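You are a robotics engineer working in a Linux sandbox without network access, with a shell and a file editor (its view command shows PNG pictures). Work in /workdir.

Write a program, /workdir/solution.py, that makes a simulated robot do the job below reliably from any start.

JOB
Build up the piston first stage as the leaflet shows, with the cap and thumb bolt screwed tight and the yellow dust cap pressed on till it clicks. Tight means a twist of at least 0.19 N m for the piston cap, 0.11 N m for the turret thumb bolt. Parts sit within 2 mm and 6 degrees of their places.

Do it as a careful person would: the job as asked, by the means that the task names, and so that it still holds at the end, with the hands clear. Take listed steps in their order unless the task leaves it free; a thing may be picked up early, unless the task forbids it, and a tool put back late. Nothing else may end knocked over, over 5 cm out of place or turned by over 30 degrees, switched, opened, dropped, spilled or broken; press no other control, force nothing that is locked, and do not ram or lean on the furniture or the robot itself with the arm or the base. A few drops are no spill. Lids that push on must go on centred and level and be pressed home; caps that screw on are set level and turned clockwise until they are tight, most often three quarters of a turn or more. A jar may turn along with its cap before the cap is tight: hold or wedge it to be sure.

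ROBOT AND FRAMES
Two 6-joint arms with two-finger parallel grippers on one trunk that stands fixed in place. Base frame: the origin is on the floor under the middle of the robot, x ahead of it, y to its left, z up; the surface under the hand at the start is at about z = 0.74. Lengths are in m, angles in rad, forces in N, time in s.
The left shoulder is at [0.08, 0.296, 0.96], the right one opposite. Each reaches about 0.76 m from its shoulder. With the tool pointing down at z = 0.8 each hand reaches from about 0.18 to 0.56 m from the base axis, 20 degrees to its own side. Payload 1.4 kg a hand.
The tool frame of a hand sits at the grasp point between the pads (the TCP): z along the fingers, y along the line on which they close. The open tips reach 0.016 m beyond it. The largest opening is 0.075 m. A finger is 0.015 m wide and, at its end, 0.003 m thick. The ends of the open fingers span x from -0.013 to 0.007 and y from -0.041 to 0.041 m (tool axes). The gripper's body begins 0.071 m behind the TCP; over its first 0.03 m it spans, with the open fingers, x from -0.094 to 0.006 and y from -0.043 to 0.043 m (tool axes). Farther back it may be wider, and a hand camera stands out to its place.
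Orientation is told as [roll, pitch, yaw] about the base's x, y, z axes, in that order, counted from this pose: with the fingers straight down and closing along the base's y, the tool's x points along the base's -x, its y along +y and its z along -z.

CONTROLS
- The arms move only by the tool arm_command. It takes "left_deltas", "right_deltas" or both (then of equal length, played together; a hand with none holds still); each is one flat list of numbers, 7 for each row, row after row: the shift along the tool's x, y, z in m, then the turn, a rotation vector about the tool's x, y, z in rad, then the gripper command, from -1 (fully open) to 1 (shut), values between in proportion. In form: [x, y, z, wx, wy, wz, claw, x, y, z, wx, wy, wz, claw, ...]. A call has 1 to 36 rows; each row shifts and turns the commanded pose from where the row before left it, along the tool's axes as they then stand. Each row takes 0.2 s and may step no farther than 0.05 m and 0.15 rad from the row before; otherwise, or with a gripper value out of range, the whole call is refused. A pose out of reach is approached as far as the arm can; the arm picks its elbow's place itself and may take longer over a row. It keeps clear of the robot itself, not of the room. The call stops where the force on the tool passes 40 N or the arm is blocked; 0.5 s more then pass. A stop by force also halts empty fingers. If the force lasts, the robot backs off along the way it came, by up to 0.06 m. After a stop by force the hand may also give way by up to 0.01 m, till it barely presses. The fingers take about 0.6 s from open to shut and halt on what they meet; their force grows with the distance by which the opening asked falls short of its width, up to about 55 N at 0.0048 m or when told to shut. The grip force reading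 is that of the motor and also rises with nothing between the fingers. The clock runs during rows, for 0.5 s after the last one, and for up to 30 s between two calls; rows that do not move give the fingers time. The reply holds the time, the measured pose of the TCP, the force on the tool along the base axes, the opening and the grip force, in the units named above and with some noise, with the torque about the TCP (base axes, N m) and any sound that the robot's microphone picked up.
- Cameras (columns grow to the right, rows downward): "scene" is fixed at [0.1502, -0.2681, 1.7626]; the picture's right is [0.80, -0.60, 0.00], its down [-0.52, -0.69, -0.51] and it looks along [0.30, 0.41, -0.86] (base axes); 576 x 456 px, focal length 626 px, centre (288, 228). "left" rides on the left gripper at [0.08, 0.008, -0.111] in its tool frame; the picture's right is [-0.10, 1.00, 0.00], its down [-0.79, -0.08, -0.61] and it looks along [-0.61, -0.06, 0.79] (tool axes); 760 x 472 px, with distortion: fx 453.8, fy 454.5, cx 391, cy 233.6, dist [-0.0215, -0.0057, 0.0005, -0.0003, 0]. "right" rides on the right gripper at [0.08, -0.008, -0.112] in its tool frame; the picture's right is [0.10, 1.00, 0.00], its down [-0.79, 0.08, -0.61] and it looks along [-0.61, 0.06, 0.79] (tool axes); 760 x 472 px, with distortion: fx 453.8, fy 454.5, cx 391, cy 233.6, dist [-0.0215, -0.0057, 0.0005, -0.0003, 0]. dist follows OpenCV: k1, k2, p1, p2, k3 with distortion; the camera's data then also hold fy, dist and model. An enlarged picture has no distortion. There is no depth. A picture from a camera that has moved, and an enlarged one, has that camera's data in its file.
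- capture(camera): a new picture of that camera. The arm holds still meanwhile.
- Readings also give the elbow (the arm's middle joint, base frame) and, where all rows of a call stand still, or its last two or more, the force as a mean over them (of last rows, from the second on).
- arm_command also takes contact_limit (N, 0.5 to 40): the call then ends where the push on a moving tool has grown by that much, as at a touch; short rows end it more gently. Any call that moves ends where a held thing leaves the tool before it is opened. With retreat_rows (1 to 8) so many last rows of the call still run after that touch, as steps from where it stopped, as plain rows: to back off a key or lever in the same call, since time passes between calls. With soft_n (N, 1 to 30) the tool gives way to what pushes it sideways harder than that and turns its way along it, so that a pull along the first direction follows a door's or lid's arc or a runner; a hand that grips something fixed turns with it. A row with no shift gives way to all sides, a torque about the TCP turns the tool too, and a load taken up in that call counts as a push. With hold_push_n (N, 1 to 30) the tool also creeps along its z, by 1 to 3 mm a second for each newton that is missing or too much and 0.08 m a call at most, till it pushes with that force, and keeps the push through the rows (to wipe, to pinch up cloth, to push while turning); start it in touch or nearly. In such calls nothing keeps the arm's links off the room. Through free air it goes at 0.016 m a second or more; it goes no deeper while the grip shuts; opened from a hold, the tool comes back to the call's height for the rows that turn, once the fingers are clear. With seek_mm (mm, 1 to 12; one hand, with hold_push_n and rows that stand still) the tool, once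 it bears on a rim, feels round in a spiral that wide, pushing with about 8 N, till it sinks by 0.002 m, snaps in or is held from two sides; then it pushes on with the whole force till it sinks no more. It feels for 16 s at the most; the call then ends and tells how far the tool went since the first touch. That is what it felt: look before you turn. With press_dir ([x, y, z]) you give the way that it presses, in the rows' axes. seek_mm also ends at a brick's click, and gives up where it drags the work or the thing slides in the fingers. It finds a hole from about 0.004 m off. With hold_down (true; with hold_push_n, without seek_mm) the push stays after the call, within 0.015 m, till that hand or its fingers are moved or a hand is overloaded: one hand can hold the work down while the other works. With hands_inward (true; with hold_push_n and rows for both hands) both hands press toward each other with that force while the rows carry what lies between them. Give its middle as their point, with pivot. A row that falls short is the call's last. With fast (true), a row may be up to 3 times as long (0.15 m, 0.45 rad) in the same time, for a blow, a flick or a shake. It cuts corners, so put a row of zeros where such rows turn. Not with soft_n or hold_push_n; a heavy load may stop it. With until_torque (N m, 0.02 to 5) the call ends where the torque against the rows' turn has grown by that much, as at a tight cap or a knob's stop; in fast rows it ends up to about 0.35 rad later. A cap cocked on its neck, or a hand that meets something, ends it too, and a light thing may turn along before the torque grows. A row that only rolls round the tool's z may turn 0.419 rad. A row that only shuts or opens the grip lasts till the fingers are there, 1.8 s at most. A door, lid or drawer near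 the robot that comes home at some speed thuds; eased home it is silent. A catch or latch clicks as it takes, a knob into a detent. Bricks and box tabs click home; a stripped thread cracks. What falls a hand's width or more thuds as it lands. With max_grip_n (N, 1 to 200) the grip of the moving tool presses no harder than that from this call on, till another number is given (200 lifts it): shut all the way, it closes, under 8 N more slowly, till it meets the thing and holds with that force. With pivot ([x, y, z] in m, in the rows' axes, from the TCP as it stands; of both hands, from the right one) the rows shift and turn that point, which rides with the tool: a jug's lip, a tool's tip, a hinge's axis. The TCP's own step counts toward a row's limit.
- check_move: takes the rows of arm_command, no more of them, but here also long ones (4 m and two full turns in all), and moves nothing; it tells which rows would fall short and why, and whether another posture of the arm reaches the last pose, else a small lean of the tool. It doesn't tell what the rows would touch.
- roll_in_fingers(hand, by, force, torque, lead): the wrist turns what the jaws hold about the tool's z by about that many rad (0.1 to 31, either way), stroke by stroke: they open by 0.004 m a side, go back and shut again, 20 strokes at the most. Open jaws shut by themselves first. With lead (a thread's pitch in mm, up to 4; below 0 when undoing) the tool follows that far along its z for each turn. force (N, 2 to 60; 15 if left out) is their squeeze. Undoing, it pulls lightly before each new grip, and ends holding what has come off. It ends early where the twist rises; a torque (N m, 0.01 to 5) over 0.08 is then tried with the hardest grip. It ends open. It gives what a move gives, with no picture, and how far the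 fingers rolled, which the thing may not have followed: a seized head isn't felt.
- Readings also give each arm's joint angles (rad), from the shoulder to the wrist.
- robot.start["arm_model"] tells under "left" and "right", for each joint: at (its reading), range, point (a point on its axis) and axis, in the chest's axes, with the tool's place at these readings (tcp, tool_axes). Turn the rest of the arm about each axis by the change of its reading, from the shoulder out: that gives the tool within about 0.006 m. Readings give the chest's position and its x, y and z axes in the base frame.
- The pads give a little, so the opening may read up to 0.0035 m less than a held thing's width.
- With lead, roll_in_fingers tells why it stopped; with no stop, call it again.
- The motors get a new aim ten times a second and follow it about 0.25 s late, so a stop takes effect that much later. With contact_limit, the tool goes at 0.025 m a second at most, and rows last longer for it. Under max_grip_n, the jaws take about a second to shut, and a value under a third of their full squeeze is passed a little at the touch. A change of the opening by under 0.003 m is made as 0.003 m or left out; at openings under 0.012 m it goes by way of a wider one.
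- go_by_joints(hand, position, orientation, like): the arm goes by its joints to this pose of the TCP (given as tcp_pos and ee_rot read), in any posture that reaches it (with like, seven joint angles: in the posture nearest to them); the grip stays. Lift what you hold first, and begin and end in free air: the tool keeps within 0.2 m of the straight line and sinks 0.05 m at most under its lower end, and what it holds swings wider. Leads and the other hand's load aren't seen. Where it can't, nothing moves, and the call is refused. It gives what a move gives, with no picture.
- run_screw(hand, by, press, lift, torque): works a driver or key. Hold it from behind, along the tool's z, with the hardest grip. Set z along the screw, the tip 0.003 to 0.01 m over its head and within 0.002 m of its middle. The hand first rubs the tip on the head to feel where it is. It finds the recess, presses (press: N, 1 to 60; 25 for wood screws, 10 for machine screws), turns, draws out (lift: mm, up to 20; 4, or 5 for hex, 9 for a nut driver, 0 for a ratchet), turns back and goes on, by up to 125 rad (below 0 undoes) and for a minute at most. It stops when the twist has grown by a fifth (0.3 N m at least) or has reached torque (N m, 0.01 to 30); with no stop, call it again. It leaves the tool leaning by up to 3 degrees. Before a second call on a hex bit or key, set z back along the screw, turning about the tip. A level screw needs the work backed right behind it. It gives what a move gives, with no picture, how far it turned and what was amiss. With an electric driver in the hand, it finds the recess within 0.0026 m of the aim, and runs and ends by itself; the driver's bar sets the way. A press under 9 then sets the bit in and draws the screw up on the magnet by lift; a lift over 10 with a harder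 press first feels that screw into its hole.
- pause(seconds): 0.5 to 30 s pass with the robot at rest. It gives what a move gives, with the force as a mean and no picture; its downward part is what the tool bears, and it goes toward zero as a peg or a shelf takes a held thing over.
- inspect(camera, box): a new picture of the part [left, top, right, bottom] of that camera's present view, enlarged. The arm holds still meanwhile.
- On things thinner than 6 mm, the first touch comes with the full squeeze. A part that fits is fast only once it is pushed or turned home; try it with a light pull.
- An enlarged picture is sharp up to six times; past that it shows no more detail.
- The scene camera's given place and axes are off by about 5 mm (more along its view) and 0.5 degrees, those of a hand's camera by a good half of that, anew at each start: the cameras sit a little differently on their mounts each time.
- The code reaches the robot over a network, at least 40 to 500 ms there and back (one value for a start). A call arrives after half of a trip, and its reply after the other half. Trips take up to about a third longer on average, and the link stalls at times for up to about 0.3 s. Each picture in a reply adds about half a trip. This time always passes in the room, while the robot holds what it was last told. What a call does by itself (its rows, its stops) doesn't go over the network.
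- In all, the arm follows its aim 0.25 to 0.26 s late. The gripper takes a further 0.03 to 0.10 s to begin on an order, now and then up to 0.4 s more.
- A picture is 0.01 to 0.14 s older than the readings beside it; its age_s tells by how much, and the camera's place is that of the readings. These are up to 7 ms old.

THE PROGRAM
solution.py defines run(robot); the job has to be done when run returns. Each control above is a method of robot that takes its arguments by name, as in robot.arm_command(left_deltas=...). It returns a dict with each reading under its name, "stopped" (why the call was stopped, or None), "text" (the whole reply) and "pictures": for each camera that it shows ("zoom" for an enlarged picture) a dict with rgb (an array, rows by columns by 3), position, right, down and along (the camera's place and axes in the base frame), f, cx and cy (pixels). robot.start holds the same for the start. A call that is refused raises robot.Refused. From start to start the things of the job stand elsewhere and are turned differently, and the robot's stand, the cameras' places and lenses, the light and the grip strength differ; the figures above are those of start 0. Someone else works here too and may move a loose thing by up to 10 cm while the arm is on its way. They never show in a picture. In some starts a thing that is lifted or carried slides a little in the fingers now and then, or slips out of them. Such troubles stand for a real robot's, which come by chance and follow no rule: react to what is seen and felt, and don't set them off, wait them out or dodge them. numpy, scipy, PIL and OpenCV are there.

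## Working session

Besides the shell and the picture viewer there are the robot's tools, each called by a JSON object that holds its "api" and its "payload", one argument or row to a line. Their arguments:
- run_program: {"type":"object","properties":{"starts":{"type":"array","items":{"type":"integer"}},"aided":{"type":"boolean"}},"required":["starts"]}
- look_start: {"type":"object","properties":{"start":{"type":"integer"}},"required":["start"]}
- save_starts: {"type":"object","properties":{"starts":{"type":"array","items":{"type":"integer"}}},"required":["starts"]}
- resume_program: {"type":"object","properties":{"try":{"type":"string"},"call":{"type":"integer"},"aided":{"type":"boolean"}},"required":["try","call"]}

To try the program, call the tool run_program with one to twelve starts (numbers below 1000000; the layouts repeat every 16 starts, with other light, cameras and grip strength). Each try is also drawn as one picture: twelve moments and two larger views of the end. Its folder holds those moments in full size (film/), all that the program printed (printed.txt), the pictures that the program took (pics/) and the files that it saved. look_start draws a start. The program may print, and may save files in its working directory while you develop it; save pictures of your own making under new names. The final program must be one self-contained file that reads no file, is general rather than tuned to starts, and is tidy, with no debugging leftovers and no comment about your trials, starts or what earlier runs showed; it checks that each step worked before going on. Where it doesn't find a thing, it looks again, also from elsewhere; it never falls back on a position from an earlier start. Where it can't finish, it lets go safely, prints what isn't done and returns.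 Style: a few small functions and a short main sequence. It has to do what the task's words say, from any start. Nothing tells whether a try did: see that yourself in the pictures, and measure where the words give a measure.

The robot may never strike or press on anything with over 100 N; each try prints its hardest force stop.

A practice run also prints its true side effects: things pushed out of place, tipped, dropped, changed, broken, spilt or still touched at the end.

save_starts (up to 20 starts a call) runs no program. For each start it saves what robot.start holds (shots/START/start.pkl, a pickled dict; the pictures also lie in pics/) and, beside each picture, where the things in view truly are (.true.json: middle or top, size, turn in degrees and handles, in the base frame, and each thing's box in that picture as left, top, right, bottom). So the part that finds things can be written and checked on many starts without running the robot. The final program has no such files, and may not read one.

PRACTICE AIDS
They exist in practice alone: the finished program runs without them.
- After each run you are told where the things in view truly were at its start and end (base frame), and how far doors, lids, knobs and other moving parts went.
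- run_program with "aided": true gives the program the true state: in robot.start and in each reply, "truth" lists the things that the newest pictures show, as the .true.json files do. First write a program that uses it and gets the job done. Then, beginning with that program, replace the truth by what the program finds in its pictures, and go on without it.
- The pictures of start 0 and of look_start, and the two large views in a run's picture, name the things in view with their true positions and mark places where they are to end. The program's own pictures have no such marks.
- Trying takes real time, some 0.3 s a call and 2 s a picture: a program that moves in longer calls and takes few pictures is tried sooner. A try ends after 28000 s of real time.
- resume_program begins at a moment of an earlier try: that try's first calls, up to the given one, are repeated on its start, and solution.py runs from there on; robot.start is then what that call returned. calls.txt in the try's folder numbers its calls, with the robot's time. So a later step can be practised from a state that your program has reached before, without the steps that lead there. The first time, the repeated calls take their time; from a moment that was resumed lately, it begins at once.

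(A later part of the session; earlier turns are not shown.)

{"api": "run_program", "payload": {
  "starts": [39,37,40,43,47,45,35,42,36,33,38,32],
  "aided": true
}}

```text
start 39: the program ran to its end; ended at 1255 s after 768 calls; force stops 0; side effects: fs dust is still touched; picture: runs/017_start39/film.png
truly, at the start (base frame, m): valve seat middle [0.487, 0.225, 0.748], turned 144.0 degrees; spring shim middle [0.335, 0.11, 0.761], turned -90.0 degrees; main spring middle [0.524, 0.07, 0.765], turned 10.0 degrees; piston middle [0.53, 0.183, 0.773], turned -156.0 degrees; swivel washer middle [0.33, -0.205, 0.761], turned -90.0 degrees; port turret middle [0.343, -0.117, 0.762], turned 24.0 degrees; piston cap middle [0.329, -0.002, 0.772], turned 28.0 degrees; turret thumb bolt middle [0.379, -0.303, 0.763], turned -116.0 degrees; inlet dust cap middle [0.527, -0.004, 0.761], turned -144.0 degrees; first stage body middle [0.43, -0.08, 0.794], turned -90.0 degrees; first stage job board middle [0.405, -0.08, 0.755], turned -90.0 degrees
truly, at the end (base frame, m): spring shim middle [0.454, -0.171, 0.752], turned 29.0 degrees; main spring middle [0.43, -0.08, 0.843], turned -18.0 degrees; piston middle [0.43, -0.08, 0.847], turned 163.0 degrees; swivel washer middle [0.43, -0.08, 0.877], turned -134.0 degrees; port turret middle [0.43, -0.08, 0.89], turned -44.0 degrees; piston cap middle [0.43, -0.08, 0.86], turned -134.0 degrees; turret thumb bolt middle [0.43, -0.08, 0.902], turned 31.0 degrees; inlet dust cap middle [0.522, -0.018, 0.798], turned -119.0 degrees; first stage body middle [0.43, -0.08, 0.794], turned -90.0 degrees; first stage job board middle [0.405, -0.08, 0.755], turned -90.0 degrees; first stage leaflet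 middle [0.695, -0.035, 0.873], turned -95.0 degrees
EXC ^^^^
  File "solution.py", line 668, in travel
    raise NoWay(f'no free way for the {arm.name} arm')
<run_path>.NoWay: no free way for the right arm

start 37: the program ran to its end; ended at 772 s after 468 calls; force stops 0; side effects: fs washer is still touched; fs cap is still touched; picture: runs/017_start37/film.png
truly, at the start (base frame, m): valve seat middle [0.406, 0.307, 0.759], turned -8.0 degrees; spring shim middle [0.335, 0.26, 0.761], turned -90.0 degrees; main spring middle [0.344, 0.159, 0.765], turned 100.0 degrees; piston middle [0.268, 0.326, 0.773], turned 89.0 degrees; swivel washer middle [0.33, -0.055, 0.761], turned -90.0 degrees; port turret middle [0.305, 0.026, 0.762], turned 32.0 degrees; piston cap middle [0.265, 0.165, 0.772], turned 79.0 degrees; turret thumb bolt middle [0.294, -0.194, 0.763], turned 54.0 degrees; inlet dust cap middle [0.485, -0.118, 0.761], turned -43.0 degrees; first stage body middle [0.43, 0.07, 0.794], turned -90.0 degrees; first stage job board middle [0.405, 0.07, 0.755], turned -90.0 degrees; first stage leaflet middle [0.688, 0.145, 0.873], turned -91.0 degrees
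truly, at the end (base frame, m): valve seat middle [0.43, 0.07, 0.817], turned 118.0 degrees; spring shim middle [0.43, 0.07, 0.83], turned -13.0 degrees; main spring middle [0.43, 0.07, 0.846], turned 107.0 degrees; piston middle [0.43, 0.07, 0.847], turned 134.0 degrees; swivel washer middle [0.43, 0.07, 0.885], turned -76.0 degrees; port turret middle [0.305, 0.026, 0.762], turned 32.0 degrees; piston cap middle [0.43, 0.07, 0.86], turned -114.0 degrees; turret thumb bolt middle [0.294, -0.194, 0.763], turned 54.0 degrees; inlet dust cap middle [0.485, -0.118, 0.761], turned -43.0 degrees; first stage body middle [0.43, 0.07, 0.794], turned -90.0 degrees; first stage job board middle [0.405, 0.07, 0.755], turned -90.0 degrees; first stage leaflet middle [0.688, 0.145, 0.873], turned -91.0 degrees
EXC ; break
  File "solution.py", line 1025, in insert
    raise Trouble(f'the {part.name} does not go in')
<run_path>.Trouble: the washer does not go in

start 40: the program ran to its end; ended at 182 s after 129 calls; force stops 0; side effects: none; picture: runs/017_start40/film.png
truly, at the start (base frame, m): valve seat middle [0.386, 0.109, 0.759], turned -123.0 degrees; spring shim middle [0.335, 0.11, 0.761], turned -90.0 degrees; main spring middle [0.524, 0.077, 0.765], turned -179.0 degrees; piston middle [0.513, 0.136, 0.773], turned 155.0 degrees; swivel washer middle [0.33, -0.205, 0.761], turned -90.0 degrees; port turret middle [0.291, -0.025, 0.762], turned 155.0 degrees; piston cap middle [0.341, 0.244, 0.761], turned 86.0 degrees; turret thumb bolt middle [0.28, -0.327, 0.763], turned -71.0 degrees; inlet dust cap middle [0.36, 0.023, 0.761], turned -22.0 degrees; first stage body middle [0.43, -0.08, 0.794], turned -90.0 degrees; first stage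 job board middle [0.405, -0.08, 0.755], turned -90.0 degrees; first stage leaflet middle [0.681, -0.07, 0.873], turned -88.0 degrees
truly, at the end (base frame, m): valve seat middle [0.43, -0.08, 0.817], turned -150.0 degrees; spring shim middle [0.335, 0.11, 0.761], turned -90.0 degrees; main spring middle [0.524, 0.077, 0.765], turned -179.0 degrees; piston middle [0.513, 0.136, 0.773], turned 155.0 degrees; swivel washer middle [0.33, -0.205, 0.761], turned -90.0 degrees; port turret middle [0.291, -0.025, 0.762], turned 155.0 degrees; piston cap middle [0.341, 0.244, 0.761], turned 86.0 degrees; turret thumb bolt middle [0.28, -0.327, 0.763], turned -71.0 degrees; inlet dust cap middle [0.36, 0.023, 0.761], turned -22.0 degrees; first stage body middle [0.43, -0.08, 0.794], turned -90.0 degrees; first stage job board middle [0.405, -0.08, 0.755], turned -90.0 degrees; first stage leaflet middle [0.681, -0.07, 0.873], turned -88.0 degrees
EXC ile "solution.py", line 853, in plan
    raise Trouble(f'no way to take hold of the {part.name}')
<run_path>.Trouble: no way to take hold of the shim

start 43: the program ran to its end; ended at 1267 s after 808 calls; force stops 0; side effects: none; picture: runs/017_start43/film.png
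truly, at the start (base frame, m): valve seat middle [0.576, 0.244, 0.759], turned -149.0 degrees; spring shim middle [0.435, 0.16, 0.761], turned -90.0 degrees; main spring middle [0.511, 0.127, 0.765], turned 152.0 degrees; piston middle [0.575, 0.138, 0.773], turned 16.0 degrees; swivel washer middle [0.43, -0.155, 0.761], turned -90.0 degrees; port turret middle [0.575, -0.151, 0.762], turned -77.0 degrees; piston cap middle [0.376, 0.213, 0.772], turned 156.0 degrees; turret thumb bolt middle [0.394, 0.024, 0.763], turned 42.0 degrees; inlet dust cap middle [0.384, -0.289, 0.761], turned -108.0 degrees; first stage body middle [0.53, -0.03, 0.794], turned -90.0 degrees; first stage job board middle [0.505, -0.03, 0.755], turned -90.0 degrees
truly, at the end (base frame, m): valve seat middle [0.53, -0.03, 0.817], turned -176.0 degrees; spring shim middle [0.435, 0.16, 0.761], turned -90.0 degrees; main spring middle [0.53, -0.03, 0.843], turned 166.0 degrees; piston middle [0.53, -0.03, 0.847], turned -12.0 degrees; swivel washer middle [0.53, -0.03, 0.877], turned -138.0 degrees; port turret middle [0.53, -0.03, 0.89], turned 162.0 degrees; piston cap middle [0.53, -0.03, 0.86], turned -129.0 degrees; turret thumb bolt middle [0.53, -0.03, 0.907], turned 31.0 degrees; inlet dust cap middle [0.384, -0.289, 0.761], turned -108.0 degrees; first stage body middle [0.53, -0.03, 0.794], turned -90.0 degrees; first stage job board middle [0.505, -0.03, 0.755], turned -90.0 degrees; first stage leaflet middle [0.798, -0.004, 0.873], turned -83.0 degrees
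EXC ^
Refused: row 1 steps farther than a row can; nothing moved

start 47: the program ran to its end; ended at 300 s after 189 calls; force stops 0; side effects: fs body is still touched; fs shim is still touched; picture: runs/017_start47/film.png
truly, at the start (base frame, m): valve seat middle [0.428, 0.091, 0.759], turned -111.0 degrees; spring shim middle [0.385, 0.16, 0.761], turned -90.0 degrees; main spring middle [0.326, 0.021, 0.765], turned -15.0 degrees; piston middle [0.415, 0.226, 0.773], turned 13.0 degrees; swivel washer middle [0.38, -0.155, 0.761], turned -90.0 degrees; port turret middle [0.344, -0.22, 0.762], turned -101.0 degrees; piston cap middle [0.538, 0.11, 0.772], turned 121.0 degrees; turret thumb bolt middle [0.336, 0.079, 0.763], turned -105.0 degrees; inlet dust cap middle [0.548, -0.246, 0.761], turned -65.0 degrees; first stage body middle [0.48, -0.03, 0.794], turned -90.0 degrees; first stage job board middle [0.455, -0.03, 0.755], turned -90.0 degrees; blue hose middle [0.602, -0.455, 0.744]
truly, at the end (base frame, m): valve seat middle [0.48, -0.03, 0.817], turned -167.0 degrees; spring shim middle [0.48, -0.03, 0.836], turned -165.0 degrees; main spring middle [0.326, 0.021, 0.765], turned -15.0 degrees; piston middle [0.415, 0.226, 0.773], turned 13.0 degrees; swivel washer middle [0.38, -0.155, 0.761], turned -90.0 degrees; port turret middle [0.344, -0.22, 0.762], turned -101.0 degrees; piston cap middle [0.548, 0.116, 0.772], turned 30.0 degrees; turret thumb bolt middle [0.336, 0.079, 0.763], turned -105.0 degrees; inlet dust cap middle [0.548, -0.246, 0.761], turned -65.0 degrees; first stage body middle [0.48, -0.03, 0.794], turned -90.0 degrees; first stage job board middle [0.455, -0.03, 0.755], turned -90.0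 degrees; first stage leaflet middle [0.744, -0.025, 0.873], turned -81.0 degrees; blue hose middle [0.602, -0.455, 0.744]
EXC r); break
  File "solution.py", line 1025, in insert
    raise Trouble(f'the {part.name} does not go in')
<run_path>.Trouble: the shim does not go in

start 45: the program ran to its end; ended at 672 s after 400 calls; force stops 0; side effects: fs washer is still touched; picture: runs/017_start45/film.png
truly, at the start (base frame, m): valve seat middle [0.539, 0.236, 0.759], turned -119.0 degrees; spring shim middle [0.335, 0.21, 0.761], turned -90.0 degrees; main spring middle [0.422, 0.219, 0.765], turned 178.0 degrees; piston middle [0.284, 0.02, 0.773], turned 158.0 degrees; swivel washer middle [0.33, -0.105, 0.761], turned -90.0 degrees; port turret middle [0.309, -0.268, 0.759], turned 176.0 degrees; piston cap middle [0.285, 0.278, 0.772], turned -50.0 degrees; turret thumb bolt middle [0.293, -0.052, 0.763], turned -74.0 degrees; inlet dust cap middle [0.486, -0.215, 0.761], turned 175.0 degrees; first stage body middle [0.43, 0.02, 0.794], turned -90.0 degrees; first stage job board middle [0.405, 0.02, 0.755], turned -90.0 degrees; first stage leaflet middle [0.705, 0.056, 0.873], turned -90.0 degrees; blue hose middle [0.552, -0.405, 0.744]
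truly, at the end (base frame, m): valve seat middle [0.408, 0.013, 0.817], turned -178.0 degrees; spring shim middle [0.408, 0.013, 0.83], turned -43.0 degrees; main spring middle [0.407, 0.012, 0.846], turned 119.0 degrees; piston middle [0.407, 0.013, 0.847], turned 168.0 degrees; swivel washer middle [0.44, 0.017, 0.936], turned -60.0 degrees; piston cap middle [0.408, 0.013, 0.86], turned -163.0 degrees; turret thumb bolt middle [0.293, -0.052, 0.763], turned -74.0 degrees; inlet dust cap middle [0.486, -0.215, 0.761], turned 175.0 degrees; first stage body middle [0.408, 0.013, 0.794], turned -118.0 degrees; first stage job board middle [0.405, 0.02, 0.755], turned -90.0 degrees; first stage leaflet middle [0.705, 0.056, 0.873], turned -90.0 degrees
EXC   File "solution.py", line 977, in two_views
    raise Trouble('the cameras do not see the body')
<run_path>.Trouble: the cameras do not see the body

start 35: the program ran to its end; ended at 212 s after 160 calls; force stops 0; side effects: fs body is still touched; fs shim is still touched; picture: runs/017_start35/film.png
truly, at the start (base frame, m): valve seat middle [0.642, 0.141, 0.759], turned -149.0 degrees; spring shim middle [0.435, 0.21, 0.761], turned -90.0 degrees; main spring middle [0.336, 0.091, 0.753], turned -84.0 degrees; piston middle [0.417, 0.089, 0.773], turned -7.0 degrees; swivel washer middle [0.43, -0.105, 0.761], turned -90.0 degrees; port turret middle [0.417, -0.24, 0.762], turned -36.0 degrees; piston cap middle [0.622, 0.048, 0.772], turned 178.0 degrees; turret thumb bolt middle [0.505, 0.208, 0.763], turned 110.0 degrees; inlet dust cap middle [0.418, -0.059, 0.761], turned -82.0 degrees; first stage body middle [0.53, 0.02, 0.794], turned -90.0 degrees; first stage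 job board middle [0.505, 0.02, 0.755], turned -90.0 degrees
truly, at the end (base frame, m): valve seat middle [0.53, 0.02, 0.817], turned -164.0 degrees; spring shim middle [0.53, 0.02, 0.836], turned -70.0 degrees; main spring middle [0.336, 0.091, 0.753], turned -84.0 degrees; piston middle [0.417, 0.089, 0.773], turned -7.0 degrees; swivel washer middle [0.43, -0.105, 0.761], turned -90.0 degrees; port turret middle [0.417, -0.24, 0.762], turned -36.0 degrees; piston cap middle [0.622, 0.043, 0.772], turned -99.0 degrees; turret thumb bolt middle [0.505, 0.208, 0.763], turned 110.0 degrees; inlet dust cap middle [0.418, -0.059, 0.761], turned -82.0 degrees; first stage body middle [0.53, 0.02, 0.794], turned -90.0 degrees; first stage job board middle [0.505, 0.02, 0.755], turned -90.0 degrees; first stage leaflet middle [0.787, -0.018, 0.873], turned -90.0 degrees; blue hose middle [0.652, -0.405, 0.744]
EXC r); break
  File "solution.py", line 1025, in insert
    raise Trouble(f'the {part.name} does not go in')
<run_path>.Trouble: the shim does not go in

start 42: the program ran to its end; ended at 49 s after 27 calls; force stops 0; side effects: none; picture: runs/017_start42/film.png
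truly, at the start (base frame, m): spring shim middle [0.285, 0.11, 0.761], turned -90.0 degrees; main spring middle [0.317, 0.036, 0.765], turned -71.0 degrees; piston middle [0.269, -0.059, 0.773], turned 23.0 degrees; swivel washer middle [0.28, -0.205, 0.761], turned -90.0 degrees; port turret middle [0.245, -0.292, 0.762], turned -17.0 degrees; piston cap middle [0.277, 0.196, 0.772], turned -40.0 degrees; turret thumb bolt middle [0.413, -0.203, 0.763], turned -77.0 degrees; inlet dust cap middle [0.413, -0.266, 0.761], turned -102.0 degrees; first stage body middle [0.38, -0.08, 0.794], turned -90.0 degrees; first stage job board middle [0.355, -0.08, 0.755], turned -90.0 degrees; first stage leaflet middle [0.628, -0.136, 0.873], turned -95.0 degrees; blue hose middle [0.502, -0.505, 0.744]; blue hose plug middle [0.607, -0.473, 0.747], turned -90.0 degrees
truly, at the end (base frame, m): spring shim middle [0.285, 0.11, 0.761], turned -90.0 degrees; main spring middle [0.317, 0.036, 0.765], turned -71.0 degrees; piston middle [0.269, -0.059, 0.773], turned 23.0 degrees; swivel washer middle [0.28, -0.205, 0.761], turned -90.0 degrees; port turret middle [0.245, -0.292, 0.762], turned -17.0 degrees; piston cap middle [0.277, 0.196, 0.772], turned -40.0 degrees; turret thumb bolt middle [0.413, -0.203, 0.763], turned -77.0 degrees; inlet dust cap middle [0.413, -0.266, 0.761], turned -102.0 degrees; blue hose middle [0.502, -0.505, 0.744]; first stage body middle [0.38, -0.08, 0.794], turned -90.0 degrees; red hose middle [0.502, -0.623, 0.744]; first stage job board middle [0.355, -0.08, 0.755], turned -90.0 degrees; blue hose plug middle [0.607, -0.473, 0.747], turned -90.0 degrees
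EXC PY.truth.items() if NAMES.get(k) == name][0]
        ~~~~~~~~~~~~~~~~~~~~~~~~~~~~~~~~~~~~~~~~~~~~~~~~~~~~~~~~~^^^
IndexError: list index out of range

start 36: the program ran to its end; ended at 254 s after 187 calls; force stops 0; side effects: fs body is still touched; fs shim is still touched; picture: runs/017_start36/film.png
truly, at the start (base frame, m): valve seat middle [0.312, 0.2, 0.759], turned -54.0 degrees; spring shim middle [0.335, 0.16, 0.761], turned -90.0 degrees; main spring middle [0.36, 0.116, 0.765], turned -84.0 degrees; piston middle [0.498, 0.211, 0.773], turned -179.0 degrees; swivel washer middle [0.33, -0.155, 0.761], turned -90.0 degrees; port turret middle [0.255, -0.063, 0.758], turned -105.0 degrees; piston cap middle [0.296, 0.02, 0.772], turned 78.0 degrees; turret thumb bolt middle [0.534, 0.157, 0.763], turned -74.0 degrees; inlet dust cap middle [0.269, -0.238, 0.761], turned -158.0 degrees; first stage body middle [0.43, -0.03, 0.794], turned -90.0 degrees; first stage job board middle [0.405, -0.03, 0.755], turned -90.0 degrees; first stage leaflet middle [0.692, -0.107, 0.873], turned -96.0 degrees; blue hose middle [0.552, -0.455, 0.744]
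truly, at the end (base frame, m): valve seat middle [0.43, -0.03, 0.817], turned -150.0 degrees; spring shim middle [0.43, -0.03, 0.837], turned -57.0 degrees; main spring middle [0.36, 0.116, 0.765], turned -85.0 degrees; piston middle [0.498, 0.211, 0.773], turned -179.0 degrees; swivel washer middle [0.33, -0.155, 0.761], turned -90.0 degrees; port turret middle [0.255, -0.063, 0.758], turned -105.0 degrees; piston cap middle [0.308, 0.018, 0.772], turned -7.0 degrees; turret thumb bolt middle [0.534, 0.157, 0.763], turned -75.0 degrees; inlet dust cap middle [0.269, -0.238, 0.761], turned -158.0 degrees; first stage body middle [0.43, -0.03, 0.794], turned -90.0 degrees; first stage job board middle [0.405, -0.03, 0.755], turned -90.0 degrees; first stage leaflet middle [0.692, -0.107, 0.873], turned -96.0 degrees; blue hose middle [0.552, -0.455, 0.744]; blue hose plug middle [0.657, -0.423, 0.747], turned -90.0 degrees
EXC r); break
  File "solution.py", line 1025, in insert
    raise Trouble(f'the {part.name} does not go in')
<run_path>.Trouble: the shim does not go in

start 33: the program ran to its end; ended at 212 s after 125 calls; force stops 0; side effects: fs cap on the floor; picture: runs/017_start33/film.png
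truly, at the start (base frame, m): valve seat middle [0.373, 0.092, 0.759], turned -151.0 degrees; spring shim middle [0.285, 0.11, 0.761], turned -90.0 degrees; main spring middle [0.305, 0.046, 0.765], turned -167.0 degrees; piston middle [0.223, -0.199, 0.773], turned -169.0 degrees; swivel washer middle [0.28, -0.205, 0.761], turned -90.0 degrees; port turret middle [0.471, -0.305, 0.762], turned 177.0 degrees; piston cap middle [0.217, 0.06, 0.772], turned 124.0 degrees; turret thumb bolt middle [0.45, -0.353, 0.763], turned 100.0 degrees; inlet dust cap middle [0.255, -0.095, 0.761], turned -47.0 degrees; first stage body middle [0.38, -0.08, 0.794], turned -90.0 degrees; first stage job board middle [0.355, -0.08, 0.755], turned -90.0 degrees; first stage leaflet middle [0.632, -0.097, 0.873], turned -94.0 degrees
truly, at the end (base frame, m): valve seat middle [0.373, 0.092, 0.759], turned -151.0 degrees; spring shim middle [0.285, 0.11, 0.761], turned -90.0 degrees; main spring middle [0.305, 0.046, 0.765], turned -167.0 degrees; piston middle [0.223, -0.199, 0.773], turned -169.0 degrees; swivel washer middle [0.28, -0.205, 0.761], turned -90.0 degrees; port turret middle [0.471, -0.305, 0.762], turned 177.0 degrees; turret thumb bolt middle [0.45, -0.353, 0.763], turned 100.0 degrees; inlet dust cap middle [0.331, -0.08, 0.802], turned 90.0 degrees; blue hose middle [0.503, -0.505, 0.744]; red hose middle [0.502, -0.623, 0.744]; first stage body middle [0.38, -0.08, 0.794], turned -90.0 degrees; first stage job board middle [0.355, -0.08, 0.755], turned -90.0 degrees

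start 38: the program ran to its end; ended at 177 s after 109 calls; force stops 0; side effects: none; picture: runs/017_start38/film.png
truly, at the start (base frame, m): valve seat middle [0.588, 0.026, 0.759], turned -100.0 degrees; spring shim middle [0.385, 0.16, 0.761], turned -90.0 degrees; main spring middle [0.285, 0.194, 0.753], turned -89.0 degrees; piston middle [0.417, 0.217, 0.773], turned -104.0 degrees; swivel washer middle [0.38, -0.155, 0.761], turned -90.0 degrees; port turret middle [0.563, -0.154, 0.762], turned -86.0 degrees; piston cap middle [0.579, 0.167, 0.772], turned -2.0 degrees; turret thumb bolt middle [0.327, -0.258, 0.763], turned 104.0 degrees; inlet dust cap middle [0.351, -0.056, 0.761], turned 34.0 degrees; first stage body middle [0.48, -0.03, 0.794], turned -90.0 degrees; first stage job board middle [0.455, -0.03, 0.755], turned -90.0 degrees
truly, at the end (base frame, m): valve seat middle [0.588, 0.026, 0.759], turned -100.0 degrees; spring shim middle [0.385, 0.16, 0.761], turned -90.0 degrees; main spring middle [0.285, 0.194, 0.753], turned -89.0 degrees; piston middle [0.417, 0.217, 0.773], turned -104.0 degrees; swivel washer middle [0.38, -0.155, 0.761], turned -90.0 degrees; port turret middle [0.563, -0.154, 0.762], turned -86.0 degrees; piston cap middle [0.579, 0.155, 0.772], turned -91.0 degrees; turret thumb bolt middle [0.327, -0.258, 0.763], turned 104.0 degrees; inlet dust cap middle [0.431, -0.03, 0.802], turned -90.0 degrees; blue hose middle [0.602, -0.455, 0.744]

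start 32: the program ran to its end; ended at 311 s after 177 calls; force stops 0; side effects: none; picture: runs/017_start32/film.png
truly, at the start (base frame, m): valve seat middle [0.357, 0.113, 0.748], turned 148.0 degrees; spring shim middle [0.435, 0.26, 0.761], turned -90.0 degrees; main spring middle [0.624, 0.32, 0.765], turned 59.0 degrees; piston middle [0.446, 0.173, 0.773], turned 70.0 degrees; swivel washer middle [0.43, -0.055, 0.761], turned -90.0 degrees; port turret middle [0.39, 0.049, 0.762], turned -77.0 degrees; piston cap middle [0.45, 0.341, 0.772], turned 9.0 degrees; turret thumb bolt middle [0.633, 0.242, 0.763], turned -47.0 degrees; inlet dust cap middle [0.61, -0.133, 0.761], turned 71.0 degrees; first stage body middle [0.53, 0.07, 0.794], turned -90.0 degrees; first stage job board middle [0.505, 0.07, 0.755], turned -90.0 degrees
truly, at the end (base frame, m): valve seat middle [0.357, 0.113, 0.748], turned 148.0 degrees; spring shim middle [0.435, 0.26, 0.761], turned -90.0 degrees; main spring middle [0.624, 0.32, 0.765], turned 59.0 degrees; piston middle [0.446, 0.173, 0.773], turned 70.0 degrees; swivel washer middle [0.43, -0.055, 0.761], turned -90.0 degrees; port turret middle [0.39, 0.049, 0.762], turned -77.0 degrees; piston cap middle [0.452, 0.329, 0.772], turned -79.0 degrees; turret thumb bolt middle [0.633, 0.242, 0.763], turned -47.0 degrees; inlet dust cap middle [0.481, 0.07, 0.802], turned -90.0 degrees
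```

```bash
cd /workdir; for s in 33 38 32; do echo == $s; grep -h -E "pinch|sighted|miss|squeeze|seen|TRUE dust|real" runs/017_start$s/log.txt | cut -c1-220 | tail -24; done
```

```text
== 33
[110 194s] squeeze 6 F [-2.   4.3  2.4] T [-0.03 -0.1   0.01] gap 33.70 ff 6.80 lag [-4 10 -9 -2  0 -2] ['heard: snap']
[110 194s] TRUE dust [-49.   0.  51.] tilt 90 yaw 90.00 z [30. 71.]
[111 194s] squeeze 10 F [-1.8  5.7  2.7] T [ 0.   -0.05  0.01] gap 33.70 ff 6.90 lag [-4 10 -9 -2  0 -2] []
[111 194s] TRUE dust [-49.   0.  51.] tilt 90 yaw 90.00 z [30. 71.]
[112 196s] squeeze 14 F [-2.   2.9  1.8] T [-0.03 -0.05 -0.01] gap 33.50 ff 11.10 lag [-4 10 -9 -2  1 -1] []
[112 196s] TRUE dust [-49.   0.  51.] tilt 90 yaw 90.00 z [30. 71.]
[113 197s] squeeze 18 F [-1.7  3.7  2.8] T [ 0.01 -0.04 -0.09] gap 33.50 ff 16.90 lag [-5  9 -8 -3  1 -1] []
[113 197s] TRUE dust [-49.   0.  51.] tilt 90 yaw 90.00 z [30. 71.]
[114 198s] squeeze 22 F [-1.7  3.1  3. ] T [-0.05  0.   -0.09] gap 33.30 ff 22.40 lag [-5  9 -8 -3  1 -1] []
[114 198s] TRUE dust [-49.   0.  51.] tilt 90 yaw 90.00 z [30. 71.]
[115 199s] squeeze 27 F [-1.3  3.2  2.1] T [ 0.03  0.   -0.06] gap 33.30 ff 22.30 lag [-5  9 -8 -3  1 -1] []
[115 199s] TRUE dust [-49.   0.  51.] tilt 90 yaw 90.00 z [30. 71.]
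[116 200s] squeeze 33 F [-1.7  3.9  1.5] T [-0.03  0.07 -0.16] gap 33.30 ff 33.50 lag [-5  9 -6 -5  3  0] []
[116 200s] TRUE dust [-49.   0.  51.] tilt 90 yaw 90.00 z [30. 71.]
[117 201s] squeeze 40 F [-1.2  3.1  2.5] T [ 0.02  0.09 -0.21] gap 33.30 ff 34.00 lag [-5  9 -6 -5  3  0] []
[117 201s] TRUE dust [-49.   0.  51.] tilt 90 yaw 90.00 z [30. 71.]
[118 203s] squeeze 48 F [-1.9  2.9  1.3] T [ 0.03  0.14 -0.27] gap 33.10 ff 44.40 lag [-5  9 -6 -5  3  0] []
[118 203s] TRUE dust [-49.   0.  51.] tilt 90 yaw 90.00 z [30. 71.]
[119 204s] squeeze 200 F [-0.7  3.5  1.2] T [-0.03  0.23 -0.37] gap 33.10 ff 57.40 lag [-5  9 -6 -5  3  0] []
[119 204s] TRUE dust [-49.   0.  51.] tilt 90 yaw 89.00 z [30. 71.]
[120 204s] sighted 0.40 [ 3.03  3.27 -0.14] [ 0.78 -0.14 -0.12]
[123 207s] seen xyz [-0.28  0.08 38.76] tilt [0.81 0.07] sc 0.50 0.57 hand err [1.05 0.65 0.7 ]
[123 207s] TRUE dust [-49.   0.  51.] tilt 90 yaw 90.00 z [30. 71.]
[125 212s] real 780.24 cpu 16.78
== 38
[94 158s] squeeze 6 F [-2.8  2.   2.8] T [ 0.03 -0.04  0.02] gap 33.70 ff 6.40 lag [ -4  16  -7 -11   8   0] ['heard: snap']
[94 158s] TRUE dust [-49.   0.  51.] tilt 90 yaw -90.00 z [33. 69.]
[95 159s] squeeze 10 F [-1.5  1.9  3.8] T [ 0.05 -0.04 -0.01] gap 33.70 ff 6.40 lag [ -4  16  -7 -11   8   0] []
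[95 159s] TRUE dust [-49.   0.  51.] tilt 90 yaw -90.00 z [33. 69.]
[96 160s] squeeze 14 F [-1.1  2.   2.2] T [ 0.    0.09 -0.11] gap 33.30 ff 15.20 lag [ -4  16  -6 -13   8   2] []
[96 160s] TRUE dust [-49.   0.  51.] tilt 90 yaw -90.00 z [33. 69.]
[97 161s] squeeze 18 F [-1.5  1.7  1.9] T [ 0.04  0.03 -0.07] gap 33.30 ff 14.80 lag [ -4  16  -6 -13   8   2] []
[97 161s] TRUE dust [-49.   0.  51.] tilt 90 yaw -90.00 z [33. 69.]
[98 162s] squeeze 22 F [-1.2  1.9  3.2] T [ 0.03  0.12 -0.12] gap 33.30 ff 20.70 lag [ -4  16  -6 -13   8   2] []
[98 162s] TRUE dust [-49.   0.  51.] tilt 90 yaw -90.00 z [33. 69.]
[99 163s] squeeze 27 F [-1.6  2.3  2.7] T [ 0.06  0.12 -0.15] gap 33.30 ff 25.50 lag [ -4  16  -6 -13   8   2] []
[99 163s] TRUE dust [-49.   0.  51.] tilt 90 yaw -90.00 z [33. 69.]
[100 164s] squeeze 33 F [-1.   1.6  3.8] T [ 0.1   0.18 -0.14] gap 33.30 ff 30.70 lag [ -4  16  -6 -13   8   2] []
[100 164s] TRUE dust [-49.   0.  51.] tilt 90 yaw -90.00 z [33. 69.]
[101 165s] squeeze 40 F [-0.8  2.3  2.8] T [ 0.09  0.16 -0.13] gap 33.30 ff 31.40 lag [ -4  16  -6 -13   8   2] []
[101 165s] TRUE dust [-49.   0.  51.] tilt 90 yaw -90.00 z [33. 69.]
[102 167s] squeeze 48 F [-0.4  2.5  2.9] T [ 0.11  0.2  -0.29] gap 33.00 ff 51.90 lag [ -4  16  -6 -13   8   2] []
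[102 167s] TRUE dust [-49.   0.  51.] tilt 90 yaw -90.00 z [33. 69.]
[103 168s] squeeze 200 F [-0.4  1.9  2.1] T [ 0.1   0.21 -0.25] gap 33.00 ff 51.50 lag [ -4  16  -6 -13   8   2] []
[103 168s] TRUE dust [-49.   0.  51.] tilt 90 yaw -90.00 z [33. 69.]
[104 168s] sighted 0.41 [2.22 3.59 0.79] [ 0.48 -0.03  0.08]
[107 171s] seen xyz [-0.14 -0.08 38.9 ] tilt [0.58 0.76] sc 0.54 0.59 hand err [0.89 0.26 0.49]
[107 171s] TRUE dust [-49.   0.  51.] tilt 90 yaw -90.00 z [33. 69.]
[109 177s] real 655.61 cpu 13.78
== 32
[162 290s] squeeze 6 F [-1.8 -2.3  2.1] T [-0.01 -0.04  0.03] gap 34.60 ff 6.10 lag [  9  16 -10  -2  -9   1] []
[162 290s] TRUE dust [-50.   0.  50.] tilt 90 yaw -90.00 z [33. 68.]
[163 292s] squeeze 10 F [-2.2 -1.6  1.6] T [0.04 0.05 0.1 ] gap 34.30 ff 11.80 lag [  8  17 -12   1  -7   3] []
[163 292s] TRUE dust [-50.   0.  50.] tilt 90 yaw -90.00 z [33. 68.]
[164 293s] squeeze 14 F [-1.9 -2.5  2.4] T [0.01 0.03 0.1 ] gap 34.30 ff 12.10 lag [  8  17 -12   2  -7   3] []
[164 293s] TRUE dust [-50.   0.  50.] tilt 90 yaw -91.00 z [33. 68.]
[165 294s] squeeze 18 F [-0.2 -1.5  1.6] T [-0.01  0.15  0.21] gap 34.10 ff 15.80 lag [  9  15  -7  -6 -10   0] []
[165 294s] TRUE dust [-50.   0.  50.] tilt 89 yaw -91.00 z [33. 68.]
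[166 296s] squeeze 22 F [-0.5 -2.7  0.6] T [0.   0.25 0.3 ] gap 33.90 ff 20.50 lag [  9  16 -10  -2  -8   2] []
[166 296s] TRUE dust [-50.   0.  50.] tilt 89 yaw -91.00 z [33. 68.]
[167 297s] squeeze 27 F [ 1.3 -0.9  1.6] T [-0.06  0.15  0.13] gap 33.10 ff 23.40 lag [ 9 14 -6 -4 -8  2] ['heard: snap']
[167 297s] TRUE dust [-49.   0.  51.] tilt 89 yaw -91.00 z [33. 69.]
[168 298s] squeeze 33 F [-0.8 -2.2  1. ] T [-0.05  0.16  0.18] gap 33.00 ff 32.30 lag [ 9 15 -9  1 -7  5] []
[168 298s] TRUE dust [-49.   0.  51.] tilt 89 yaw -91.00 z [33. 69.]
[169 299s] squeeze 40 F [-0.7 -2.2  2.3] T [-0.04  0.13  0.1 ] gap 33.00 ff 31.90 lag [ 9 15 -9  1 -7  5] []
[169 299s] TRUE dust [-49.   0.  51.] tilt 89 yaw -91.00 z [33. 69.]
[170 300s] squeeze 48 F [-1.5 -2.2  1.2] T [-0.06  0.16  0.23] gap 32.90 ff 44.00 lag [ 9 15 -9  1 -7  5] []
[170 300s] TRUE dust [-49.   0.  51.] tilt 89 yaw -91.00 z [33. 69.]
[171 301s] squeeze 200 F [-0.7 -1.3  1.4] T [-0.07  0.22  0.29] gap 32.80 ff 55.10 lag [  9  15 -10   4  -8   6] []
[171 301s] TRUE dust [-49.   0.  51.] tilt 89 yaw -91.00 z [33. 69.]
[172 301s] sighted 0.47 [ 1.44 -2.52  1.69] [-0.27 -0.29  0.01]
[175 305s] seen xyz [-0.38 -0.05 38.67] tilt [-0.45 -0.31] sc 0.57 0.56 hand err [0.06 0.55 1.43]
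[175 305s] TRUE dust [-49.   0.  51.] tilt 90 yaw -90.00 z [33. 68.]
[177 310s] real 1081.63 cpu 24.95
```

```bash
cd /workdir; for s in 39; do echo == $s; grep -h -E "STROKE|stroke|gripped|seen|CHECK|fell|stopped" runs/017_start$s/log.txt | sed -n '/in_cap/,$p' | sed 's/ hand err.*//; s/ F \[.*gap/ gap/' | cut -c1-230; done
```

```text
== 39
[326 482s] CHECKPOINT in_cap
[328 487s] first stroke 120.00
[331 490s] seen xyz [-0.03 -2.28 79.63] tilt [-0.62  0.2 ] sc 0.00 0.34
[331 490s] CHECKPOINT free_cap
[332 495s] stroke right cost 0.64 angle 150.00 lean 15.00
[335 501s] seen xyz [ 1.15 -1.72 72.69] tilt [-0.47  0.52] sc 0.60 0.48
[338 507s] gripped 12 gap 42.50 ff 15.50 lag [ -4 -13  -4   8  -9  -3] []
[341 512s] STROKE cap ff 14.70 49/49 tw 0.31 Tz 0.10 Fz 0.1 | 50/50 tw 0.23 Tz 0.07 Fz -0.2 | 50/49 tw 0.46 Tz 0.05 Fz 1.3 |
[344 519s] seen xyz [ 1.02 -1.74 71.87] tilt [-0.49  0.65] sc 0.64 0.50
[346 522s] gripped 12 gap 42.50 ff 15.80 lag [-3 13  7 17 -5  3] []
[349 528s] STROKE cap ff 14.70 50/50 tw 0.27 Tz 0.10 Fz 1.0 | 50/50 tw 0.21 Tz 0.04 Fz -1.0 | 49/49 tw 0.46 Tz 0.07 Fz -1.0 |
[352 534s] seen xyz [ 0.91 -1.68 71.46] tilt [-0.42  0.62] sc 0.66 0.52
[354 538s] gripped 12 gap 42.30 ff 15.20 lag [ -1 -10  -6   8  -6  -2] []
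[357 544s] STROKE cap ff 14.20 49/49 tw 0.16 Tz 0.10 Fz 2.0 | 50/49 tw 0.29 Tz 0.07 Fz 1.3 | 50/49 tw 0.45 Tz 0.05 Fz 0.4 |
[360 550s] seen xyz [ 0.75 -1.6  71.08] tilt [-0.31  0.54] sc 0.66 0.55
[362 553s] gripped 12 gap 42.20 ff 14.30 lag [  0 -11  -4  27   4  -8] []
[365 559s] STROKE cap ff 8.30 49/42 tw 0.25 Tz 0.08 Fz 0.6 | 50/50 tw 0.34 Tz 0.08 Fz 0.3 | 50/49 tw 0.48 Tz 0.09 Fz -0.6 |
[368 565s] seen xyz [ 0.72 -1.4  70.72] tilt [-0.21  0.47] sc 0.67 0.52
[370 568s] gripped 12 gap 41.10 ff 10.70 lag [ 1 12  0  4 -5 -6] []
[373 574s] STROKE cap ff 9.70 50/50 tw 0.21 Tz 0.09 Fz -1.7 | 50/49 tw 0.31 Tz 0.07 Fz -3.2 | 50/51 tw 0.30 Tz 0.09 Fz -1.9 |
[376 580s] seen xyz [ 0.59 -1.2  70.2 ] tilt [-0.23  0.33] sc 0.67 0.54
[378 584s] gripped 12 gap 41.10 ff 10.40 lag [  1 -14   3  -2  -8  -3] []
[381 590s] STROKE cap ff 10.70 49/49 tw 0.31 Tz 0.05 Fz 0.9 | 50/51 tw 0.23 Tz 0.05 Fz 0.2 | 50/49 tw 0.53 Tz 0.04 Fz -0.4 |
[384 596s] seen xyz [ 0.54 -1.01 69.92] tilt [-0.14  0.23] sc 0.67 0.56
[386 599s] gripped 12 gap 41.10 ff 9.50 lag [ -2  15 -11   5  -8  -4] []
[389 605s] STROKE cap ff 8.80 49/51 tw 0.19 Tz 0.08 Fz 1.5 | 50/49 tw 0.31 Tz 0.10 Fz 2.2 | 50/50 tw 0.23 Tz 0.04 Fz 0.8 |
[392 611s] seen xyz [ 0.47 -0.83 69.48] tilt [-0.13  0.16] sc 0.66 0.53
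[394 614s] gripped 12 gap 41.10 ff 10.20 lag [  0   9  -5  -3 -11   1] []
[397 621s] STROKE cap ff 10.80 50/51 tw 0.13 Tz 0.08 Fz 2.2 | 49/50 tw 0.26 Tz 0.07 Fz 1.5 | 50/49 tw 0.49 Tz 0.07 Fz -0.2 |
[400 627s] seen xyz [ 0.51 -0.97 68.75] tilt [-0.24  0.32] sc 0.65 0.52
[402 630s] gripped 12 gap 41.10 ff 11.10 lag [ -3  11  -7   4 -10  -6] []
[405 636s] STROKE cap ff 9.60 50/50 tw 0.24 Tz 0.08 Fz 2.2 | 50/51 tw 0.30 Tz 0.07 Fz -0.3 | 50/50 tw 0.41 Tz 0.01 Fz 1.8 |
[408 642s] seen xyz [ 0.49 -0.99 68.54] tilt [-0.27  0.43] sc 0.67 0.54
[410 645s] gripped 12 gap 41.10 ff 10.20 lag [ -2  11  -2  -4 -10  -6] []
[413 651s] STROKE cap ff 11.80 49/50 tw 0.24 Tz 0.07 Fz -1.0 | 48/44 tw 0.61 Tz 0.27 Fz 0.3 | 51/5 tw 0.51 Tz 0.09 Fz 0.1 |
[416 657s] seen xyz [ 0.47 -0.99 68.36] tilt [-0.28  0.46] sc 0.64 0.59
[418 660s] gripped 12 gap 42.20 ff 15.60 lag [ -1  16 -12   6  -9  -5] []
[421 668s] STROKE cap ff 10.90 48/0 tw 0.47 Tz 0.25 Fz 0.4 | 51/0 tw 0.33 Tz 0.20 Fz -0.3 | 50/3 tw 0.43 Tz 0.14 Fz -0.8 |
[424 674s] seen xyz [ 0.48 -0.97 68.39] tilt [-0.25  0.5 ] sc 0.67 0.55
[424 674s] CHECKPOINT cap_10
[426 677s] gripped 16 gap 42.30 ff 15.60 lag [-2  9  5 18 -8 -9] []
[429 684s] STROKE cap ff 19.60 48/2 tw 0.43 Tz 0.21 Fz -1.7 | 51/0 tw 0.37 Tz 0.09 Fz -0.5 | 49/0 tw 0.77 Tz 0.17 Fz 0.8 |
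[432 690s] seen xyz [ 0.47 -0.94 68.3 ] tilt [-0.31  0.5 ] sc 0.67 0.55
[432 690s] CHECKPOINT cap_11
[433 692s] CHECKPOINT cap
[443 714s] CHECKPOINT held_washer
[468 746s] CHECKPOINT in_washer
[471 749s] seen xyz [  0.79   0.18 124.93] tilt [-0.12  0.79] sc 0.53 0.51
[472 749s] seen xyz [  0.68   0.27 124.87] tilt [-0.1   0.65] sc 0.50 0.62
[472 749s] CHECKPOINT free_washer
[472 749s] CHECKPOINT washer
[482 770s] CHECKPOINT held_turret
[507 803s] CHECKPOINT in_turret
[510 807s] seen xyz [  0.64  -0.3  128.57] tilt [-0.88  0.14] sc 0.50 0.51
[511 807s] seen xyz [  0.36  -0.35 128.91] tilt [-1.1  -0.23] sc 0.51 0.46
[511 807s] CHECKPOINT free_turret
[511 807s] CHECKPOINT turret
[522 829s] CHECKPOINT held_bolt
[568 896s] CHECKPOINT in_bolt
[570 900s] first stroke 120.00
[573 903s] seen xyz [ -0.95  -0.   144.48] tilt [1.87 1.66] sc 0.54 0.53
[573 903s] CHECKPOINT free_bolt
[574 908s] stroke right cost 1.16 angle 120.00 lean 30.00
[577 914s] seen xyz [ -0.87   0.03 143.1 ] tilt [1.9  1.63] sc 0.40 0.38
[580 918s] gripped 12 gap 25.00 ff 12.30 lag [  6   5  -1 -12 -15 -17] []
[583 924s] STROKE bolt ff 11.50 42/42 tw 0.49 Tz 0.04 Fz 1.7 | 42/42 tw 0.59 Tz 0.05 Fz 0.6 | 35/35 tw 1.77 Tz 0.05 Fz 0.6 |
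[586 929s] seen xyz [ -0.81   0.06 143.23] tilt [1.86 1.51] sc 0.52 0.48
[588 932s] gripped 12 gap 25.20 ff 12.40 lag [ -2  10  -5  -3 -16  -2] []
[591 937s] STROKE bolt ff 12.20 42/42 tw 0.50 Tz 0.06 Fz 0.9 | 43/43 tw 0.45 Tz 0.08 Fz 0.2 | 35/34 tw 1.18 Tz 0.09 Fz 0.0 |
[594 942s] seen xyz [ -0.77   0.09 142.94] tilt [1.77 1.43] sc 0.51 0.50
[596 946s] gripped 12 gap 25.00 ff 12.20 lag [ -3 -12   5  -5  -1  -1] []
[599 951s] STROKE bolt ff 11.80 43/43 tw 0.49 Tz 0.06 Fz 2.3 | 42/43 tw 0.53 Tz 0.09 Fz 0.5 | 35/34 tw 1.32 Tz 0.06 Fz 0.4 |
[602 956s] seen xyz [ -0.73   0.13 142.62] tilt [1.69 1.37] sc 0.52 0.52
[604 960s] gripped 12 gap 24.80 ff 11.60 lag [-1  8  9  9  3 -6] []
[607 965s] STROKE bolt ff 12.10 43/43 tw 0.56 Tz 0.05 Fz 0.3 | 42/42 tw 0.69 Tz 0.05 Fz -2.2 | 35/35 tw 1.08 Tz 0.05 Fz -2.2 |
[610 970s] seen xyz [ -0.7    0.17 142.31] tilt [1.61 1.32] sc 0.52 0.53
[612 974s] gripped 12 gap 25.00 ff 13.10 lag [  0 -20  12 -16 -13  -6] []
[615 979s] STROKE bolt ff 12.10 42/42 tw 0.60 Tz 0.08 Fz 1.6 | 42/42 tw 0.50 Tz 0.06 Fz -0.1 | 35/35 tw 1.60 Tz 0.00 Fz 0.5 |
[618 984s] seen xyz [ -0.66   0.2  141.9 ] tilt [1.56 1.27] sc 0.51 0.49
[620 987s] gripped 12 gap 25.00 ff 12.70 lag [  1  10  -1   0   3 -10] []
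[623 993s] STROKE bolt ff 12.00 42/42 tw 0.56 Tz 0.07 Fz 0.2 | 42/42 tw 0.54 Tz 0.07 Fz -0.4 | 35/35 tw 0.87 Tz 0.06 Fz -0.6 |
[626 998s] seen xyz [ -0.68   0.21 141.53] tilt [1.41 1.17] sc 0.50 0.53
[628 1001s] gripped 12 gap 25.00 ff 13.90 lag [  0 -16   4  -7 -14  -6] []
[631 1006s] STROKE bolt ff 13.60 42/42 tw 0.47 Tz 0.07 Fz -0.3 | 43/42 tw 0.47 Tz 0.07 Fz 0.7 | 35/35 tw 0.61 Tz 0.03 Fz 0.5 |
[634 1012s] seen xyz [ -0.66   0.23 141.35] tilt [1.34 1.11] sc 0.50 0.55
[636 1015s] gripped 12 gap 24.80 ff 13.00 lag [  1   8  -4  -2  -3 -10] []
[639 1020s] STROKE bolt ff 12.20 42/42 tw 0.50 Tz 0.09 Fz 0.7 | 42/42 tw 0.80 Tz 0.02 Fz 0.2 | 35/35 tw 1.62 Tz 0.02 Fz 0.9 |
[642 1026s] seen xyz [ -0.63   0.24 140.99] tilt [1.27 1.05] sc 0.52 0.58
[644 1029s] gripped 12 gap 25.00 ff 12.70 lag [  0 -19  16   1   3  -3] []
[647 1034s] STROKE bolt ff 12.40 43/43 tw 0.47 Tz 0.09 Fz 1.7 | 42/42 tw 0.51 Tz 0.03 Fz 0.4 | 35/35 tw 0.58 Tz 0.04 Fz 0.0 |
[650 1039s] seen xyz [ -0.61   0.29 140.67] tilt [1.18 1.09] sc 0.51 0.58
[652 1043s] gripped 12 gap 24.80 ff 12.50 lag [ -3 -15   4  -5   0  -1] []
[655 1048s] STROKE bolt ff 12.20 42/42 tw 0.45 Tz 0.08 Fz 0.6 | 43/43 tw 0.49 Tz 0.04 Fz 0.3 | 35/35 tw 0.74 Tz 0.04 Fz 0.4 |
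[658 1053s] seen xyz [ -0.59   0.34 140.38] tilt [1.11 1.13] sc 0.50 0.56
[660 1056s] gripped 12 gap 24.80 ff 12.70 lag [ -1 -16   8  -9   2 -14] []
[663 1062s] STROKE bolt ff 12.50 42/42 tw 0.38 Tz 0.05 Fz 1.1 | 42/42 tw 0.42 Tz 0.06 Fz 0.0 | 35/35 tw 0.65 Tz 0.06 Fz -0.3 |
[666 1067s] seen xyz [ -0.6    0.37 139.99] tilt [1.02 1.1 ] sc 0.51 0.57
[668 1070s] gripped 12 gap 25.20 ff 12.80 lag [ -1 -13   5  11   9  -7] []
[671 1076s] STROKE bolt ff 12.40 43/43 tw 0.28 Tz 0.05 Fz 0.9 | 42/41 tw 0.44 Tz 0.07 Fz 0.0 | 35/35 tw 1.05 Tz 0.01 Fz -0.3 |
[674 1081s] seen xyz [ -0.57   0.4  139.63] tilt [0.97 1.07] sc 0.51 0.52
[676 1084s] gripped 12 gap 24.80 ff 12.40 lag [ -4 -16   3  -3   2  -4] []
[679 1090s] STROKE bolt ff 11.90 43/43 tw 0.55 Tz 0.04 Fz 1.8 | 43/43 tw 0.43 Tz 0.08 Fz 0.2 | 35/35 tw 1.32 Tz 0.06 Fz 0.1 |
[682 1095s] seen xyz [ -0.54   0.44 139.3 ] tilt [0.92 1.07] sc 0.50 0.50
[684 1098s] gripped 12 gap 24.80 ff 12.70 lag [  0 -18   9 -12   2 -12] []
[687 1104s] STROKE bolt ff 12.40 42/42 tw 0.38 Tz 0.09 Fz 0.9 | 42/42 tw 0.53 Tz 0.08 Fz -1.1 | 35/35 tw 0.96 Tz -0.01 Fz 1.2 |
[690 1109s] seen xyz [ -0.5    0.47 138.96] tilt [0.88 1.09] sc 0.50 0.51
[692 1112s] gripped 12 gap 25.00 ff 12.30 lag [-1  8 -6 -4 -1 -6] []
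[695 1117s] STROKE bolt ff 12.30 43/43 tw 0.52 Tz 0.06 Fz -1.3 | 42/41 tw 0.45 Tz 0.06 Fz 0.7 | 35/35 tw 1.31 Tz 0.03 Fz -0.6 |
[698 1123s] seen xyz [ -0.47   0.5  138.64] tilt [0.86 1.07] sc 0.50 0.52
[700 1126s] gripped 12 gap 24.80 ff 12.40 lag [ -2 -25  24 -24  -1 -10] []
[703 1131s] STROKE bolt ff 12.20 42/43 tw 0.46 Tz 0.08 Fz 2.9 | 42/42 tw 0.40 Tz 0.07 Fz 0.3 | 35/35 tw 0.59 Tz 0.07 Fz 0.0 |
[706 1136s] seen xyz [ -0.56   0.53 138.75] tilt [0.67 1.15] sc 0.49 0.50
[708 1140s] gripped 12 gap 24.80 ff 12.80 lag [ -1 -16   9 -13   5  -1] []
[711 1145s] STROKE bolt ff 12.60 42/42 tw 0.61 Tz 0.06 Fz 1.8 | 43/42 tw 0.40 Tz 0.09 Fz -0.1 | 35/35 tw 1.26 Tz 0.07 Fz 0.5 |
[714 1151s] seen xyz [ -0.13   0.6  137.9 ] tilt [0.37 1.1 ] sc 0.50 0.59
[716 1154s] gripped 12 gap 25.00 ff 12.90 lag [ -2 -18   8 -12   8  -3] []
[719 1160s] STROKE bolt ff 12.60 43/43 tw 0.46 Tz 0.06 Fz 0.0 | 42/42 tw 0.34 Tz 0.05 Fz 0.9 | 35/32 tw 0.80 Tz 0.18 Fz 0.0 |
[722 1165s] seen xyz [ -0.59   0.58 137.89] tilt [0.5  1.18] sc 0.52 0.60
[724 1168s] gripped 12 gap 37.10 ff 13.50 lag [ -2   6  11 -11   7 -12] []
[727 1173s] STROKE bolt ff 10.60 43/0 tw 0.38 Tz 0.08 Fz -2.0 | 42/0 tw 0.52 Tz 0.05 Fz -2.3 | 35/0 tw 0.89 Tz 0.02 Fz -1.7 |
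[730 1178s] seen xyz [ -0.17   0.65 137.63] tilt [0.23 1.16] sc 0.53 0.65
[730 1178s] CHECKPOINT bolt_18
[732 1181s] gripped 16 gap 25.20 ff 13.60 lag [ -4 -18  13 -14   7   0] []
[735 1186s] STROKE bolt ff 12.80 42/14 tw 0.78 Tz 0.21 Fz 2.5 | 42/0 tw 0.51 Tz 0.27 Fz 0.3 | 35/0 tw 0.97 Tz 0.24 Fz 0.2 |
[738 1192s] seen xyz [ -0.22   0.67 137.55] tilt [0.14 1.14] sc 0.53 0.69
[738 1192s] CHECKPOINT bolt_19
[739 1194s] CHECKPOINT bolt
[768 1255s] CHECKPOINT held_dust
```

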